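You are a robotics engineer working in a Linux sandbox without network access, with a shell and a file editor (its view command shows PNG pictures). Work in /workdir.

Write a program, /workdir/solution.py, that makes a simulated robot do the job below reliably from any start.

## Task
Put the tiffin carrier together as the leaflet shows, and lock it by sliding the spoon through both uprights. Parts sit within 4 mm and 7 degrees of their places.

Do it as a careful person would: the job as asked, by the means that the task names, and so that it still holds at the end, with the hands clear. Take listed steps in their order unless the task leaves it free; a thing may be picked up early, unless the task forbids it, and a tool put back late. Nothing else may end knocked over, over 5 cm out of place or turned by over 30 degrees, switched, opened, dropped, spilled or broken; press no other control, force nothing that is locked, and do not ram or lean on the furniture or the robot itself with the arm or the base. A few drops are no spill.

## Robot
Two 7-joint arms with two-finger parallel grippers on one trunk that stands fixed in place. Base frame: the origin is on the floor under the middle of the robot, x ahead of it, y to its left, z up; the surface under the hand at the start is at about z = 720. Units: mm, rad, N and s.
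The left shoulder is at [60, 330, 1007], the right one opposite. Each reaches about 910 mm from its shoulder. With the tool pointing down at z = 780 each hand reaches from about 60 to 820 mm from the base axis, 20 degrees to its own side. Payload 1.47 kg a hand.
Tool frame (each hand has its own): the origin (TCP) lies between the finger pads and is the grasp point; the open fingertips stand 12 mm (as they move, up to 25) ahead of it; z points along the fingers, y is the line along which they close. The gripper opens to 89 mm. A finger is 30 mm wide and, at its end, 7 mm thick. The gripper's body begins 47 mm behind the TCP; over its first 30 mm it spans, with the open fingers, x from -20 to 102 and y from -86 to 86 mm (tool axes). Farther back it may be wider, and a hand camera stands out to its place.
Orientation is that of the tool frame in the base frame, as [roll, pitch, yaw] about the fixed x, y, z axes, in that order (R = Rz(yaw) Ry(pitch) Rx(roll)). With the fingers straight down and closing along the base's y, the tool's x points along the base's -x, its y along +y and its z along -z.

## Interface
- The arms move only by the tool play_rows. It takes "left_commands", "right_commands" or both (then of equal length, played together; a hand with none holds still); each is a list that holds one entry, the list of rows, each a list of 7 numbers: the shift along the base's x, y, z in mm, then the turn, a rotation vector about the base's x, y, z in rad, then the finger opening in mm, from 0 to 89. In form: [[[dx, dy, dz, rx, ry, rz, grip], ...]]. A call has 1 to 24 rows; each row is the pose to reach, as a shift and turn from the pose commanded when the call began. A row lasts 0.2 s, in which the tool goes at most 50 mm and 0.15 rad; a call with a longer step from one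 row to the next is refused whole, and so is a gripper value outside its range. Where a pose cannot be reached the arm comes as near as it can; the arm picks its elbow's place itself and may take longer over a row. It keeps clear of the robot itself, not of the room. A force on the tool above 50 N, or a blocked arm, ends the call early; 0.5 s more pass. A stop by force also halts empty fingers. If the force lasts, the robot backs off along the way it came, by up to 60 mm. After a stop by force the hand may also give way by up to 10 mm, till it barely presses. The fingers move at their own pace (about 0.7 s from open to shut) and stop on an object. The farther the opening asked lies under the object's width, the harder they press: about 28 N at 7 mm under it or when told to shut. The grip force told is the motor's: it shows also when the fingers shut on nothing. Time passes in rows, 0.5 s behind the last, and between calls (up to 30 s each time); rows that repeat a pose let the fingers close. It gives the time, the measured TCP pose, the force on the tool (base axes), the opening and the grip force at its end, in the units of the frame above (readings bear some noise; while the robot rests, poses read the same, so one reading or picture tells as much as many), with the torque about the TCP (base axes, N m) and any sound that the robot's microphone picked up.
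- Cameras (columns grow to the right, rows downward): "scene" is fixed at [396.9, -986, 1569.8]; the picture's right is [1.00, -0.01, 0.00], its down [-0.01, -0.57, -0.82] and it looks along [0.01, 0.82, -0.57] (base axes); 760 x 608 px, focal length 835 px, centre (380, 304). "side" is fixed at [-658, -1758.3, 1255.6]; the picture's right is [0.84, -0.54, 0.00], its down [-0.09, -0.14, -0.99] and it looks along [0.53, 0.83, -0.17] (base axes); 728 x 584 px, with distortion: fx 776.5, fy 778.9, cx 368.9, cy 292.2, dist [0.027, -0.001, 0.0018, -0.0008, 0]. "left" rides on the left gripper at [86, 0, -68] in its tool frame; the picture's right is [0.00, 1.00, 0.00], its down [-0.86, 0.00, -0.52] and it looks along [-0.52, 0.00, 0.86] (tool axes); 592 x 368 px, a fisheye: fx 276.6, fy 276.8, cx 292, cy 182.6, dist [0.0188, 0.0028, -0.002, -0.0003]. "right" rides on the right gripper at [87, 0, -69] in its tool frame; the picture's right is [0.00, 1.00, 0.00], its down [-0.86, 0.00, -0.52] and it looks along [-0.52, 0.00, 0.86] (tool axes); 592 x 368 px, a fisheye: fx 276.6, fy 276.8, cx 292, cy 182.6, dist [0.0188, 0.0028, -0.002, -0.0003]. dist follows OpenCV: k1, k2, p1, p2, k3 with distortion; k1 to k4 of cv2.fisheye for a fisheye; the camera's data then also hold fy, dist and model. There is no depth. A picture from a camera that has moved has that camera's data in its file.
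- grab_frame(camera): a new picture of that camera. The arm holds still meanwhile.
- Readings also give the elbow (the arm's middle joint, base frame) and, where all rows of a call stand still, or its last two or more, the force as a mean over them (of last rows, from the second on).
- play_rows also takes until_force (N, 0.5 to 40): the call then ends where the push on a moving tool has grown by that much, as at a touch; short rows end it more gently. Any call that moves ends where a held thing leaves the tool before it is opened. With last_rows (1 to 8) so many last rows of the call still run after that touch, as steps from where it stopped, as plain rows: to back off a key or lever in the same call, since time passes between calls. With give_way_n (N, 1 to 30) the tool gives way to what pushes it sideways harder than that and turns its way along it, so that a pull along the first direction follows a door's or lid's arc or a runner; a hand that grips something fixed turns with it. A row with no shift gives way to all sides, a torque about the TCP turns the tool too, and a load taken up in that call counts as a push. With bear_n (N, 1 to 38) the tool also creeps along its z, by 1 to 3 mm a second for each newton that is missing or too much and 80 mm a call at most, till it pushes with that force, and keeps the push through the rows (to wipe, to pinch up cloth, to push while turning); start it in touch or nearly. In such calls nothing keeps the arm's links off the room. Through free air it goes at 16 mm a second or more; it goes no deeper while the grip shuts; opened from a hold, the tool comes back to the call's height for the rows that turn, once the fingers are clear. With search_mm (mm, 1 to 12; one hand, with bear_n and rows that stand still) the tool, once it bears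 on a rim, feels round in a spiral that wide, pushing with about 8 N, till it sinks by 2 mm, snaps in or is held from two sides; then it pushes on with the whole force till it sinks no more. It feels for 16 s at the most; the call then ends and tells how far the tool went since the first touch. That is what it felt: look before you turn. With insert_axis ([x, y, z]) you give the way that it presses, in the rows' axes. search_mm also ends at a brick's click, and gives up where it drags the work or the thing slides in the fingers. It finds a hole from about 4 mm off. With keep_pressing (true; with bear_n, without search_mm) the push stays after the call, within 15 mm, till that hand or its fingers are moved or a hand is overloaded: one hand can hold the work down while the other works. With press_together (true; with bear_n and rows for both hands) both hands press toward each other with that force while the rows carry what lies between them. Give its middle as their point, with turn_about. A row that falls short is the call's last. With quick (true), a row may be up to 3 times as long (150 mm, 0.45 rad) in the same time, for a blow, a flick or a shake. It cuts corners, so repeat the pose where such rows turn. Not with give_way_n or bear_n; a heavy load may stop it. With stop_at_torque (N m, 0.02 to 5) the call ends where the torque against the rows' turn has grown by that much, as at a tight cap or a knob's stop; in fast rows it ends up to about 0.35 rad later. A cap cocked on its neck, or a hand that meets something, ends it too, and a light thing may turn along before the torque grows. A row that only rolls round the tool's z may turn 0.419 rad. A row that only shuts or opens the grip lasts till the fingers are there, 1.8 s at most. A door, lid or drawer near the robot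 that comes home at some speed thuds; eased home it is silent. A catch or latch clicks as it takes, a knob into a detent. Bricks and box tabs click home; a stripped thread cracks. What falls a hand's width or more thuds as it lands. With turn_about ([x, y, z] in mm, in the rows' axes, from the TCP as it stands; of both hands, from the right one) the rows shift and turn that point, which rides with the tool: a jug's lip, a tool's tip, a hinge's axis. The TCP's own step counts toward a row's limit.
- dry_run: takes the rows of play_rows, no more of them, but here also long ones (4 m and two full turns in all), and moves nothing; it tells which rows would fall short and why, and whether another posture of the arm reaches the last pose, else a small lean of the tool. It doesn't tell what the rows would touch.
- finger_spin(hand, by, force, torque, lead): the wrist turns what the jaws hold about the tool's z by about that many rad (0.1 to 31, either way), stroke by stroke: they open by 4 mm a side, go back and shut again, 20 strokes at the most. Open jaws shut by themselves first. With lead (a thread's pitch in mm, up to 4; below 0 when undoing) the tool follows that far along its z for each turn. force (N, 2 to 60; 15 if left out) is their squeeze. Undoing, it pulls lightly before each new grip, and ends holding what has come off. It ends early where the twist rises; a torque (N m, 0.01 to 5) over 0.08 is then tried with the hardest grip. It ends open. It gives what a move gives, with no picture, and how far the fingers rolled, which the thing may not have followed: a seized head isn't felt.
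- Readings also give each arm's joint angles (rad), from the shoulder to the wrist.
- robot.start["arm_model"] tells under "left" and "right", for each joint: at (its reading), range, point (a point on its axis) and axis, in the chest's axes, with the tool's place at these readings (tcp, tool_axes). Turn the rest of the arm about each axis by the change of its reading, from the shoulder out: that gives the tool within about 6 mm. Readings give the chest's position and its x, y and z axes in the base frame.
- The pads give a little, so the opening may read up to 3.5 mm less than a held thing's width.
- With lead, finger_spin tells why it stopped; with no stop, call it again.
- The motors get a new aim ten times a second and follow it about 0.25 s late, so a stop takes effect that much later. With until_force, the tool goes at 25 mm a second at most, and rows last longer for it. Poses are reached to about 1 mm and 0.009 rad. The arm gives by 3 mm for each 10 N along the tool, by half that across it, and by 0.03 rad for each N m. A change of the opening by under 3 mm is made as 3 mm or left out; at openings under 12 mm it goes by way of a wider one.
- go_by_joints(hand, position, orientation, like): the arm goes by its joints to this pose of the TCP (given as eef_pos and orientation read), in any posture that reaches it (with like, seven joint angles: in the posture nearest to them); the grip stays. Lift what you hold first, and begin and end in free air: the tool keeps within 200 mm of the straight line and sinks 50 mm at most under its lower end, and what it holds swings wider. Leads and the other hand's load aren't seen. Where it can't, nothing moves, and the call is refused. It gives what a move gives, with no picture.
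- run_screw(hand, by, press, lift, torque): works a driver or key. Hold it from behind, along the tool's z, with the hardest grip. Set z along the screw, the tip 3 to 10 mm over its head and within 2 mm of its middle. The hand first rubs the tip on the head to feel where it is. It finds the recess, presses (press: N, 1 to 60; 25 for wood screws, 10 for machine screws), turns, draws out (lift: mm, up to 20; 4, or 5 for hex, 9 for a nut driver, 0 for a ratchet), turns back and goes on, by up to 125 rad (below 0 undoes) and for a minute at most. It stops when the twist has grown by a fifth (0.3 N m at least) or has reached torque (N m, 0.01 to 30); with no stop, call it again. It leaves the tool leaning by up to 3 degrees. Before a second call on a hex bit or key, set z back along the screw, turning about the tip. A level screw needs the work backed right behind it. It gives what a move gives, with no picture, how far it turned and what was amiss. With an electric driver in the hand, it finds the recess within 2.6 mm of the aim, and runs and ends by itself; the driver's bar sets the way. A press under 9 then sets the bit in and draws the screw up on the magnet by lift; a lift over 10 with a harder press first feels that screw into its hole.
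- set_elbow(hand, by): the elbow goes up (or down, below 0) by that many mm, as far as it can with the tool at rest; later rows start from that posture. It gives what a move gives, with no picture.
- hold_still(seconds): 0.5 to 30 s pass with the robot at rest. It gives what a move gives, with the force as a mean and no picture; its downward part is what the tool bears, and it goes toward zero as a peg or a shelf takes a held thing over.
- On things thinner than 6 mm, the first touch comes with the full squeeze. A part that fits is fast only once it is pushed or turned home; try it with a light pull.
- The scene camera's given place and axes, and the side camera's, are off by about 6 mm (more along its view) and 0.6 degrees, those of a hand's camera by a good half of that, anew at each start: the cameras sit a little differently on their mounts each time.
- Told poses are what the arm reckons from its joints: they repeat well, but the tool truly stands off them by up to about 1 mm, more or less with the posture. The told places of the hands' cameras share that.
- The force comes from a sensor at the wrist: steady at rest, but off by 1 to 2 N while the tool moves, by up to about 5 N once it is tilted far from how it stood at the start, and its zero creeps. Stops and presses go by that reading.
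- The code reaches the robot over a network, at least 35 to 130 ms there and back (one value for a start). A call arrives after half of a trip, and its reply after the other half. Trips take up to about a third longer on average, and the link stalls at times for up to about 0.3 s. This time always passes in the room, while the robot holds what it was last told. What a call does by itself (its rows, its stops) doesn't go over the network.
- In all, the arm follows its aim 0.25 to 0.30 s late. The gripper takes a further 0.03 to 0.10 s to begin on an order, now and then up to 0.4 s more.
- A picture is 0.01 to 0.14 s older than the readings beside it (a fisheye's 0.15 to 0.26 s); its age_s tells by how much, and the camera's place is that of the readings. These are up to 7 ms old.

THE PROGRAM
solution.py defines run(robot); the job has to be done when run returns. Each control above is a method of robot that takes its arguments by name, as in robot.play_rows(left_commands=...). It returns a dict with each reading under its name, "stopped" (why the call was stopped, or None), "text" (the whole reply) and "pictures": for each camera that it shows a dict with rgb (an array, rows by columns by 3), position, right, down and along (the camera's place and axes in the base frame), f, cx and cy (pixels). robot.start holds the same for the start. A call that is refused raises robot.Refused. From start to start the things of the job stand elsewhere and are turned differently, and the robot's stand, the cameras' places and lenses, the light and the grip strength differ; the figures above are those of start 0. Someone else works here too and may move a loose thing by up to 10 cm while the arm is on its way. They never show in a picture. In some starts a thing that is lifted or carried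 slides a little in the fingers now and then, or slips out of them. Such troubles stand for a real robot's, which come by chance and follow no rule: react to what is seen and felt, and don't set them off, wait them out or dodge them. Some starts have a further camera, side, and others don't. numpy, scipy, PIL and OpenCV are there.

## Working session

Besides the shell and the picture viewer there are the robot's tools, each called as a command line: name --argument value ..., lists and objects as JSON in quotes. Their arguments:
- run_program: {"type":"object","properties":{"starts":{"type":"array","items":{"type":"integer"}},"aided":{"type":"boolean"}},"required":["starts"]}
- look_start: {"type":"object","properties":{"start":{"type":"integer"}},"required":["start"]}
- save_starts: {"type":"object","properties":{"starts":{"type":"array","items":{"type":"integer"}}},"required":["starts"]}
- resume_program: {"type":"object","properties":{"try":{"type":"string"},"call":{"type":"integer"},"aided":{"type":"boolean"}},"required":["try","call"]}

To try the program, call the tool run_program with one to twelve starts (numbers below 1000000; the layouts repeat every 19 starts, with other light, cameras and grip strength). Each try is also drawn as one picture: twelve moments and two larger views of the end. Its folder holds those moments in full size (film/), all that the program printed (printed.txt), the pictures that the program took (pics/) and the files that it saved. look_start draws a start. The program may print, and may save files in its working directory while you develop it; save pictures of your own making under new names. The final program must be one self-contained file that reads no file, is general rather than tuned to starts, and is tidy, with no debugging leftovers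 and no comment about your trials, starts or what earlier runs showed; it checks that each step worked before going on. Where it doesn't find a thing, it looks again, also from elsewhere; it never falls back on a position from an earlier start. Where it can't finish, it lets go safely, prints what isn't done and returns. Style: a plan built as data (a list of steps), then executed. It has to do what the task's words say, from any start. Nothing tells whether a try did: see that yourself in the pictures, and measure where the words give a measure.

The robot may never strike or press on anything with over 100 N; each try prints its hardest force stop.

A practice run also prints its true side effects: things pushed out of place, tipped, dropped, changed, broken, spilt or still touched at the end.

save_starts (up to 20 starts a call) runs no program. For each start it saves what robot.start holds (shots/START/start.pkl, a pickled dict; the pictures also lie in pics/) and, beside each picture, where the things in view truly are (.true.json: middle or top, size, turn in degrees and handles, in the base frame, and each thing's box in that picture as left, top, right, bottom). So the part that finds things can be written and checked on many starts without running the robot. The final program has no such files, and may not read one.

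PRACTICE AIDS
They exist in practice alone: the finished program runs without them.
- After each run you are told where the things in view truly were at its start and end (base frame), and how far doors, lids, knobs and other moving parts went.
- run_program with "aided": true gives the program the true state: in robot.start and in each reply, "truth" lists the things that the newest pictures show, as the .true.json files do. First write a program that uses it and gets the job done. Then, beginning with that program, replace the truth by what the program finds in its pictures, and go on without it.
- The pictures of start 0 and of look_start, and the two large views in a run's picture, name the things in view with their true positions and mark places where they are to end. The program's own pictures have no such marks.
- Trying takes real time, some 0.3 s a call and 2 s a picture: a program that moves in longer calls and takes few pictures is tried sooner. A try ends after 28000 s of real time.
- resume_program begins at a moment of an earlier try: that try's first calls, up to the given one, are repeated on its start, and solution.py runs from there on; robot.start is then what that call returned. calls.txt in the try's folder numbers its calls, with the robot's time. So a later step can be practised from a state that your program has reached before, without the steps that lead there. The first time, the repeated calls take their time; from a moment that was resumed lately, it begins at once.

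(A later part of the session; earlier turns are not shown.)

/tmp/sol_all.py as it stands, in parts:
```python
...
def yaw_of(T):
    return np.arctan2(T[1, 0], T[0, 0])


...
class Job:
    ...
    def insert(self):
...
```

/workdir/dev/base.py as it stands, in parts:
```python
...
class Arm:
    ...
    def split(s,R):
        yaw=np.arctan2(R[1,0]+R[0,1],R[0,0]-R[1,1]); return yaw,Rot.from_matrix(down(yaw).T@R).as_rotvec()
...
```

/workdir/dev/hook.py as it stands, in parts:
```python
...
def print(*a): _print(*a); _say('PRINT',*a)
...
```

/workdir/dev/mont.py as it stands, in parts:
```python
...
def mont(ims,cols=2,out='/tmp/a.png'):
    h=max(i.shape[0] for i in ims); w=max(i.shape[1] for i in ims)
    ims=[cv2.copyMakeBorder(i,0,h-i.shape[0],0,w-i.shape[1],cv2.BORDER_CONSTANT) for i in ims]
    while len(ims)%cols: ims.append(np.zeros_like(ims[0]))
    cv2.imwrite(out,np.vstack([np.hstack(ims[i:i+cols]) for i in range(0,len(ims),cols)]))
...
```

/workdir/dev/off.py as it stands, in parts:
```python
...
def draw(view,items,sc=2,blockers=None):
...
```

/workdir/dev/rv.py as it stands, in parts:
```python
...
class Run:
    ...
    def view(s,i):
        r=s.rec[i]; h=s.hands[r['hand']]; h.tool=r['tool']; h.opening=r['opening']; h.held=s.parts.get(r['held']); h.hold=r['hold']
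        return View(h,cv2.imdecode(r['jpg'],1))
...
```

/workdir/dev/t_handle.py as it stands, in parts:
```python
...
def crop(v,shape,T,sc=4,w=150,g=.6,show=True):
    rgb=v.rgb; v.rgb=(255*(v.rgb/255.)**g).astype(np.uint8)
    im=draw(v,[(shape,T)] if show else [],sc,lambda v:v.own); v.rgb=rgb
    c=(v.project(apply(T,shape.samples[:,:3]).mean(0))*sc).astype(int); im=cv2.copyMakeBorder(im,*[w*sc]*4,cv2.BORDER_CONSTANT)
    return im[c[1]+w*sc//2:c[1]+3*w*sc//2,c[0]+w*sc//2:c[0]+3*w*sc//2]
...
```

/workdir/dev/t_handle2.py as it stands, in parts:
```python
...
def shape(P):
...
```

```bash
cd /workdir && awk '/STEP spoon/,0' runs/012_start47/log.txt | grep -v "TRUE" | cut -c1-200 | head -64
```

```text
206 429s ######## STEP spoon
208 434s === grasp spoon left [77.3 0.0 6.0] [-0.15 -0.00 -0.99] twin 0
212 448s spot spoon [61] True 0.84[0.85 0.82]124 0.84[0.85 0.82]124 [629.9 200.7 745.6] -89.9 err [-0.1 -0.3 0.0] yaw 0.1 tilt 0.0/0
215 454s spot spoon [62] True 0.86[0.85 0.86]84 [630.1 200.7 745.6] -89.9 err [0.1 -0.3 0.0] yaw 0.1 tilt 0.0/0
219 458s hold [63] spoon kept 0.81[0.79 0.82]75 slid 0.81[0.79 0.83]75 NEW [-75.6 -0.6 17.0] [0.0 -8.2 -0.5] w 27.5 err [0.1 0.1 1.1] yaw 0.4 tilt 0.3/0
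223 470s hold [64] spoon kept 0.76[0.73 0.77]75 slid 0.80[0.73 0.85]75  [-75.6 -0.6 17.0] [0.0 -8.2 -0.5] w 27.5 err [-0.1 0.9 0.3] yaw 0.3 tilt 0.4/1
225 472s hold [65] spoon kept 0.78[0.77 0.77]75 slid 0.80[0.76 0.82]74  [-75.6 -0.6 17.0] [0.0 -8.2 -0.5] w 27.5 err [0.1 -0.1 1.6] yaw 0.2 tilt 0.3/1
225 472s spot carrier [65] True 0.63[0.67 0.57]772 0.63[0.67 0.57]772 [558.7 -148.2 720.0] 90.4 err [0.7 -0.2 0.0] yaw 0.4 tilt 0.0/0
225 472s spot carrier [64, 65] True 0.53[0.52 0.51]1325 [558.0 -148.2 720.0] 90.0 err [-0.0 -0.2 0.0] yaw 0.0 tilt 0.0/0
225 472s align 0.56[0.55]162 [558.0 -147.9] 90.2 err [-0.0 0.1 0.0] yaw 0.2 tilt 0.0/0
230 500s watcher [378.3 -158.4 1030.0] -177 0.61[0.69 0.53]681 [-0.7 -0.1 -0.3 -0.0 0.3 0.0]
232 500s hold [67, 68] spoon kept 0.66[0.55 0.79]164 slid 0.75[0.72 0.76]164 NEW [-76.5 -0.3 18.5] [1.4 -8.8 0.1] w 27.5 err [-0.0 -0.8 1.1] yaw 0.7 tilt 1.7/2
232 500s check [67, 68] 0.60[0.65 0.54]805 [0.5 0.0]
232 500s align 0.43[0.33 0.58]200 [557.8 -147.9] 90.3 err [-0.2 0.1 0.0] yaw 0.3 tilt 0.0/0
234 506s hold_still  [] [556.9 113.4 904.3] F [0.80 -0.40 -0.40] w 27.5
236 510s hold_still  [] [557.0 94.7 903.8] F [0.80 -0.40 -0.20] w 27.5
238 510s hold [69, 70] spoon kept 0.76[0.69 0.82]168 slid 0.77[0.74 0.80]168 NEW [-76.7 -1.0 19.5] [0.9 -9.4 -0.5] w 27.5 err [-0.6 -2.2 0.5] yaw -0.5 tilt 0.9/2
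238 510s check [69, 70] 0.60[0.63 0.54]826 [0.6 -0.1]
238 510s align 0.49[0.40 0.60]258 [557.8 -147.9] 90.3 err [-0.2 0.1 0.0] yaw 0.3 tilt 0.0/0
240 514s hold_still  [] [556.8 94.9 904.5] F [0.80 -0.30 -0.10] w 27.5
242 518s hold_still  [] [556.3 82.2 904.4] F [1.00 1.10 0.20] w 27.5
242 518s PRINT Setback: the spoon has met an upright.
248 532s hold [71] spoon kept 0.80[0.73 0.85]75 slid 0.81[0.75 0.86]75  [-76.7 -1.0 19.5] [0.9 -9.4 -0.5] w 27.5 err [0.2 -1.6 0.7] yaw 0.3 tilt 0.2/2
250 534s hold [72] spoon kept 0.77[0.73 0.80]75 slid 0.78[0.74 0.82]75  [-76.7 -1.0 19.5] [0.9 -9.4 -0.5] w 27.5 err [-0.3 -1.9 0.8] yaw 0.3 tilt 0.2/2
250 534s spot carrier [72] True 0.57[0.58 0.54]763 0.42[0.48 0.35]766 [557.8 -152.6 720.0] 90.4 err [0.8 0.4 0.0] yaw 0.4 tilt 0.0/0
250 534s spot carrier [71, 72] True 0.51[0.54 0.47]1338 [557.1 -152.6 720.0] 90.3 err [0.1 0.4 0.0] yaw 0.3 tilt 0.0/0
250 534s align 0.57[0.56]154 [557.4 -152.4] 90.5 err [0.4 0.6 0.0] yaw 0.5 tilt 0.0/0
255 562s watcher [377.7 -162.9 1030.0] -177 0.59[0.64 0.53]678 [-0.6 -0.7 -0.1 0.1 0.3 0.1]
257 562s hold [74, 75] spoon kept 0.56[0.42 0.80]165 slid 0.70[0.67 0.71]174 NEW [-77.5 -1.1 22.5] [-0.3 -10.9 -0.8] w 27.5 err [-0.1 -2.6 -1.1] yaw -0.5 tilt 1.9/2
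257 562s check [74, 75] 0.58[0.63 0.51]818 [-0.6 -0.1]
257 562s align 0.47[0.39 0.58]218 [557.5 -152.4] 90.5 err [0.5 0.6 0.0] yaw 0.5 tilt 0.0/0
259 567s hold_still  [] [555.2 110.9 905.1] F [0.60 -0.60 -0.50] w 27.5
261 572s hold_still  [] [555.2 92.3 905.1] F [0.70 -0.30 -0.50] w 27.5
263 572s hold [76, 77] spoon kept 0.69[0.67 0.70]176 slid 0.70[0.66 0.72]176 NEW [-76.7 -1.1 22.8] [0.2 -11.5 -0.7] w 27.5 err [-0.1 -2.4 -0.5] yaw -0.4 tilt 0.8/1
263 572s check [76, 77] 0.57[0.61 0.52]859 [-0.7 -0.0]
263 572s align 0.48[0.38 0.60]282 [557.4 -152.4] 90.6 err [0.4 0.6 0.0] yaw 0.6 tilt 0.0/0
265 576s hold_still  [] [555.4 91.2 905.1] F [0.50 -0.30 -0.30] w 27.5
267 580s hold_still  [] [555.0 78.6 904.5] F [0.60 -0.40 -0.30] w 27.5
269 580s hold [78, 79] spoon kept 0.66[0.59 0.71]173 slid 0.66[0.60 0.71]173 NEW [-76.7 -1.2 23.2] [0.1 -11.8 -0.8] w 27.5 err [-0.3 -2.4 -0.8] yaw -0.4 tilt 0.5/1
269 580s check [78, 79] 0.56[0.60 0.52]885 [-0.4 -0.0]
274 589s hold [80, 81] spoon kept 0.61[0.55 0.67]170 slid 0.61[0.55 0.67]169 NEW [-76.6 -0.9 22.9] [0.6 -11.8 -0.5] w 27.5 err [-0.2 -2.1 -0.6] yaw -0.2 tilt 0.3/1
274 589s check [80, 81] 0.56[0.58 0.53]1081 [-0.4 -0.0]
276 593s hold_still  [] [556.0 -29.5 905.0] F [0.60 -0.20 -0.40] w 27.5
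278 597s hold_still  [] [556.9 -40.7 904.2] F [0.60 -0.40 -0.50] w 27.5
280 597s hold [82, 83] spoon kept 0.66[0.55 0.79]167 slid 0.65[0.55 0.78]169 NEW [-76.0 -0.8 23.0] [1.3 -12.1 -0.2] w 27.5 err [0.0 -1.9 -0.4] yaw 0.0 tilt 1.0/1
280 597s check [82, 83] 0.56[0.59 0.52]1101 [-0.2 -0.1]
282 601s hold_still  [] [556.0 -41.4 904.3] F [0.70 0.10 -0.30] w 27.5
284 604s hold_still  [] [556.2 -49.8 904.4] F [0.70 -0.20 -0.50] w 27.5
286 604s hold [84, 85] spoon kept 0.65[0.56 0.76]167 slid 0.66[0.56 0.76]167 NEW [-76.0 -1.1 23.1] [1.1 -12.2 -0.5] w 27.5 err [-0.2 -2.0 0.1] yaw -0.4 tilt 0.2/1
286 604s check [84, 85] 0.55[0.58 0.51]1128 [-0.2 -0.1]
288 609s let go [17.2 -0.6 177.8] TRULY [-20.0 1.0 177.6] yaw 1 tilt 1
296 622s spot carrier [86, 87] True 0.49[0.58 0.41]1201 [556.9 -152.4 720.0] 91.0 err [-0.1 0.6 0.0] yaw 1.0 tilt 0.0/0
296 622s align 0.53[0.52]125 [557.3 -152.3] 90.5 err [0.3 0.7 0.0] yaw 0.5 tilt 0.0/0
296 622s spot spoon [86, 87] True 0.69[0.60 0.78]290 [557.4 -132.2 896.2] 90.4 err [-0.6 0.8 0.6] yaw -0.6 tilt 0.9/0
296 622s home spoon True [2.16 0.63 0.02] TRULY [-20.0 1.0 175.6] yaw 1 tilt 0
296 622s PRINT The spoon is in place.
298 630s cpu 160
```

```bash
cd /workdir && python dev/rv.py 012_start63 -1 46 47 48 49 50 53 && python - <<'EOF'
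import sys; sys.path.insert(0,'dev')
from rv import *
R=Run('012_start63')
for i in range(45,56):
    r=R.rec[i]; print(i,r['tool'][:3,3],'%.0f'%np.degrees(yaw_of(r['tool'])),[(t['name'][:7],t['centre'],t['yaw'],t['tilt']) for t in r['truth'] if 'shallow' in t['name'] or 'lid' in t['name']])
EOF
```

```text
45 [540.  226.1 953.5] -43 [('shallow', [542.0, 226.0, 847.0], -43.0, 0), ('tiffin ', [540.0, 226.0, 932.0], 38.0, 0)]
46 [540.1 226.2 934.7] -43 [('shallow', [542.0, 226.0, 847.0], -43.0, 0), ('tiffin ', [540.0, 226.0, 913.0], 38.0, 0)]
47 [540.4 226.4 902.3] -43 [('shallow', [542.0, 226.0, 847.0], -43.0, 0), ('tiffin ', [540.0, 226.0, 881.0], 38.0, 0)]
48 [631.1 304.8 999.2] -74 [('shallow', [632.0, 303.0, 948.0], -73.0, 0), ('tiffin ', [631.0, 304.0, 978.0], 8.0, 0)]
49 [ 390.5  169.8 1000.4] -74 [('shallow', [391.0, 169.0, 949.0], -73.0, 0), ('tiffin ', [390.0, 170.0, 979.0], 8.0, 0)]
50 [541.6 226.6 964.7] -74 [('shallow', [542.0, 226.0, 913.0], -73.0, 0), ('tiffin ', [541.0, 226.0, 943.0], 8.0, 0)]
51 [541.  226.3 953.8] -74 [('shallow', [542.0, 225.0, 903.0], -73.0, 0), ('tiffin ', [541.0, 226.0, 932.0], 8.0, 0)]
52 [540.8 226.1 935.3] -74 [('shallow', [542.0, 225.0, 884.0], -74.0, 0), ('tiffin ', [541.0, 226.0, 914.0], 7.0, 0)]
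53 [540.8 226.4 902.5] -74 [('shallow', [541.0, 226.0, 851.0], -74.0, 0), ('tiffin ', [541.0, 226.0, 881.0], 7.0, 0)]
54 [632.  304.4 999.8] -74 [('shallow', [633.0, 303.0, 949.0], -73.0, 0), ('tiffin ', [632.0, 304.0, 978.0], 8.0, 0)]
55 [389.3 170.8 999.9] -74 [('shallow', [390.0, 170.0, 949.0], -73.0, 0), ('tiffin ', [389.0, 171.0, 978.0], 8.0, 0)]
```

View /tmp/a.png

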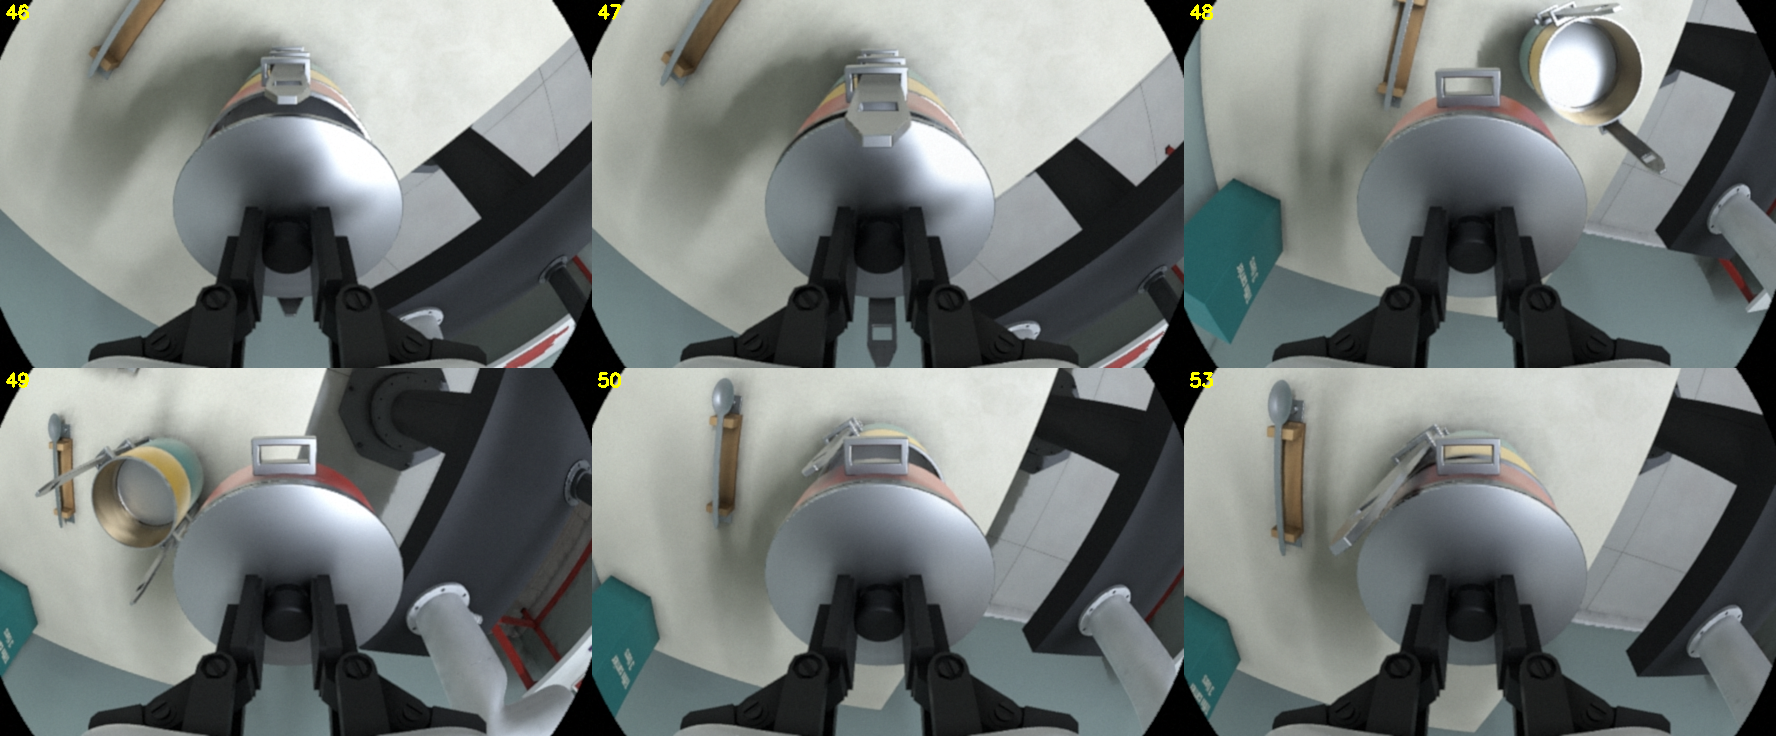

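```bash
cd /workdir && cat > dev/crop.py <<'EOF'
# crop.py RUN scale  id:x0,y0,x1,y1[:n] ...   (n = no overlay)
import sys; sys.path.insert(0,'/workdir/dev')
from rv import *
R=Run(sys.argv[1]); sc=int(sys.argv[2]); ims=[]
for a in sys.argv[3:]:
    p=a.split(':'); i=int(p[0]); x0,y0,x1,y1=map(int,p[1].split(','))
    items=[] if len(p)>2 else R.items(i)
    if len(p)==2 and not R.rec[i]['held'] and R.rec[i-1]['held'] and R.rec[i-1]['hand']!=R.rec[i]['hand']:
        r=R.rec[i-1]; nxt=[q for q in R.rec[i:] if q['held']]
        items=[(R.parts['frame'].shape,r['carrier']),(R.parts[r['held']].shape,r['tool']@(nxt[0] if nxt else r)['hold'])]
    ims.append(lab(draw(R.view(i),items,sc)[y0*sc:y1*sc,x0*sc:x1*sc].copy(),i))
h=max(i.shape[0] for i in ims); w=max(i.shape[1] for i in ims)
mont([cv2.copyMakeBorder(i,0,h-i.shape[0],0,w-i.shape[1],0) for i in ims],max(1,1800//w))
EOF
python dev/crop.py 012_start47 4 70:100,100,500,220:n 70:100,100,500,220 69:100,0,500,130:n && awk '/STEP spoon/,0' runs/012_start32/log.txt | grep -v "hold_still\|check\|align\|spot carr" | cut -c1-200 | head -64
```

```text
222 470s ######## STEP spoon
223 470s === grasp spoon left [77.3 0.0 6.0] [-0.15 -0.00 -0.99] twin 0
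224 478s    TRUE spoon at [580.0 301.0 744.0 -90.0 0.0] [741.0, 747.0] tool [581 224 1001] w 47.2
228 487s spot spoon [64] True 0.82[0.81 0.81]119 0.82[0.81 0.81]119 [580.8 300.1 745.6] -90.2 err [0.8 -0.9 -0.0] yaw -0.2 tilt 0.0/0
231 492s spot spoon [65] True 0.85[0.86 0.82]78 [580.5 300.5 745.6] -90.1 err [0.5 -0.5 -0.0] yaw -0.1 tilt 0.0/0
234 496s    TRUE spoon in tool [-76.1 -0.1 18.7 0.2 0.0] [766.0, 772.0] tool [580 223 776] w 26.4
235 496s hold [66] spoon kept 0.79[0.77 0.80]65 slid 0.80[0.77 0.81]65 NEW [-75.0 -0.5 16.5] [0.2 -8.0 -0.3] w 26.4 err [0.4 -1.4 0.5] yaw -0.5 tilt 0.4/0
239 507s hold [67] spoon kept 0.71[0.72 0.68]66 slid 0.77[0.70 0.83]67  [-75.0 -0.5 16.5] [0.2 -8.0 -0.3] w 26.4 err [-0.4 0.1 1.3] yaw 0.0 tilt 0.1/1
241 510s hold [68] spoon kept 0.67[0.61 0.72]65 slid 0.69[0.65 0.71]66  [-75.0 -0.5 16.5] [0.2 -8.0 -0.3] w 26.4 err [-0.4 0.6 0.8] yaw -0.1 tilt 0.1/1
245 538s    TRUE spoon in tool [-134.2 -162.9 214.9 117.5 1.0] [890.0, 899.0] tool [573 -6 1030] w 88.4
246 538s watcher [573.8 -6.2 1030.1] -51 0.60[0.68 0.52]682 [2.0 0.3 0.1 0.1 -0.2 -1.6]
248 538s hold [70, 71] spoon kept 0.61[0.59 0.61]139 slid 0.60[0.60 0.59]140 NEW [-74.6 -0.8 15.9] [0.8 -7.9 -0.4] w 26.4 err [-0.5 0.6 0.9] yaw 0.1 tilt 0.8/1
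249 542s    TRUE spoon in tool [-74.7 -0.1 19.6 0.0 1.0] [889.0, 899.0] tool [595 332 903] w 26.4
254 547s hold [72, 73] spoon kept 0.65[0.62 0.67]144 slid 0.65[0.63 0.65]145 NEW [-73.7 -0.8 15.9] [1.3 -8.4 -0.2] w 26.4 err [-0.0 1.1 2.3] yaw -0.2 tilt 0.7/1
258 555s PRINT Setback: the spoon has met an upright.
261 564s    TRUE spoon in tool [814.5 127.7 67.7 -14.1 1.0] [987.0, 996.0] tool [300 -520 1060] w 88.4
262 565s    TRUE spoon in tool [-74.1 -0.6 19.9 -0.5 1.0] [987.0, 996.0] tool [597 330 1000] w 26.4
264 569s hold [74] spoon kept 0.65[0.74 0.56]66 slid 0.76[0.71 0.81]67  [-73.7 -0.8 15.9] [1.3 -8.4 -0.2] w 26.4 err [0.3 0.4 1.6] yaw 0.2 tilt 0.1/1
266 573s hold [75] spoon kept 0.56[0.47 0.66]66 slid 0.60[0.50 0.73]66  [-73.7 -0.8 15.9] [1.3 -8.4 -0.2] w 26.4 err [-0.1 1.6 2.3] yaw 0.2 tilt 0.1/1
270 601s    TRUE spoon in tool [-129.9 -163.8 213.4 116.7 1.0] [890.0, 899.0] tool [572 -14 1030] w 88.4
271 601s watcher [571.7 -14.2 1030.0] -51 0.54[0.64 0.45]690 [1.1 2.3 -0.5 0.6 -0.8 -0.5]
273 601s hold [77, 78] spoon kept 0.49[0.36 0.72]142 slid 0.65[0.67 0.62]143 NEW [-76.4 -0.5 20.0] [-0.3 -9.2 -0.5] w 26.4 err [-0.5 -1.2 -2.2] yaw -0.5 tilt 1.6/1
274 605s    TRUE spoon in tool [-74.1 -0.1 20.1 -0.4 0.0] [895.0, 901.0] tool [595 326 906] w 26.4
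279 610s hold [79, 80] spoon kept 0.64[0.68 0.58]147 slid 0.64[0.69 0.58]147 NEW [-76.3 -0.6 20.3] [-0.3 -9.5 -0.6] w 26.4 err [-1.0 -1.7 -1.6] yaw -0.2 tilt 0.1/0
285 618s hold [81, 82] spoon kept 0.60[0.65 0.54]146 slid 0.61[0.65 0.55]146 NEW [-76.4 -0.5 20.5] [-0.2 -9.5 -0.5] w 26.4 err [-0.6 -2.0 -1.8] yaw -0.2 tilt 0.2/0
289 625s hold [83, 84] spoon kept 0.59[0.59 0.57]161 slid 0.59[0.59 0.57]163 NEW [-76.2 -0.7 19.8] [-0.5 -9.3 -0.8] w 26.4 err [-0.8 -1.7 -0.7] yaw -0.4 tilt 0.2/1
295 632s hold [85, 86] spoon kept 0.59[0.54 0.61]156 slid 0.59[0.54 0.62]159 NEW [-76.5 -0.9 19.6] [1.5 -9.4 -0.8] w 26.4 err [-1.4 -2.0 -0.1] yaw -0.5 tilt 1.8/1
301 640s hold [87, 88] spoon kept 0.56[0.47 0.66]170 slid 0.56[0.47 0.65]170 NEW [-76.5 -1.0 19.4] [2.2 -9.1 -0.7] w 26.4 err [-1.1 -1.9 0.5] yaw -0.2 tilt 0.8/1
302 643s    TRUE spoon in tool [-74.3 -1.0 20.9 -0.4 2.0] [892.0, 900.0] tool [530 179 905] w 26.4
303 644s let go [18.1 -0.4 177.2] TRULY [21.0 -0.5 177.6] yaw 0 tilt 2
304 646s    TRUE spoon at [498.0 105.0 894.0 66.0 0.0] [891.0, 897.0] tool [528 175 905] w 46.0
311 659s spot spoon [89, 90] True 0.61[0.50 0.73]310 [497.5 105.2 897.0] 66.2 err [-0.5 0.2 1.4] yaw 0.2 tilt 0.6/0
311 659s home spoon False [3.43 1.38 0.01] TRULY [21.0 -0.5 175.6] yaw 0 tilt 0
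312 659s === grasp spoon left [77.3 0.0 6.0] [-0.15 -0.00 -0.99] twin 0
315 664s spot spoon [91] True 0.83[0.82]46 0.67[0.56 0.82]88 [495.5 102.7 889.9] 64.8 err [-2.4 -2.3 -5.7] yaw -1.2 tilt 5.1/0
318 671s spot spoon [92] True 0.44[0.36 0.54]58 [496.2 103.5 891.3] 65.3 err [-1.7 -1.5 -4.3] yaw -0.7 tilt 4.2/0
321 674s hold [93] spoon kept 0.43[0.33 0.56]49 slid 0.42[0.28 0.73]56 NEW [-75.3 0.2 16.6] [0.9 -8.1 -0.1] w 26.4 err [-1.5 -1.5 -3.4] yaw -1.0 tilt 3.6/0
322 676s    TRUE spoon in tool [-74.3 1.1 14.6 1.5 0.0] [891.0, 897.0] tool [528 172 900] w 26.4
322 676s let go [17.8 0.7 172.0] TRULY [18.8 -0.4 175.6] yaw 0 tilt 0
323 677s    TRUE spoon at [497.0 103.0 894.0 66.0 0.0] [891.0, 897.0] tool [528 172 900] w 46.0
329 685s spot spoon [94, 95] True 0.59[0.46 0.78]307 [497.9 103.4 895.1] 66.2 err [1.0 0.3 -0.4] yaw 0.2 tilt 3.8/0
329 685s home spoon True [2.04 1.62 0.07] TRULY [18.8 -0.4 175.6] yaw 0 tilt 0
329 685s PRINT The spoon is in place.
330 690s cpu 164
```

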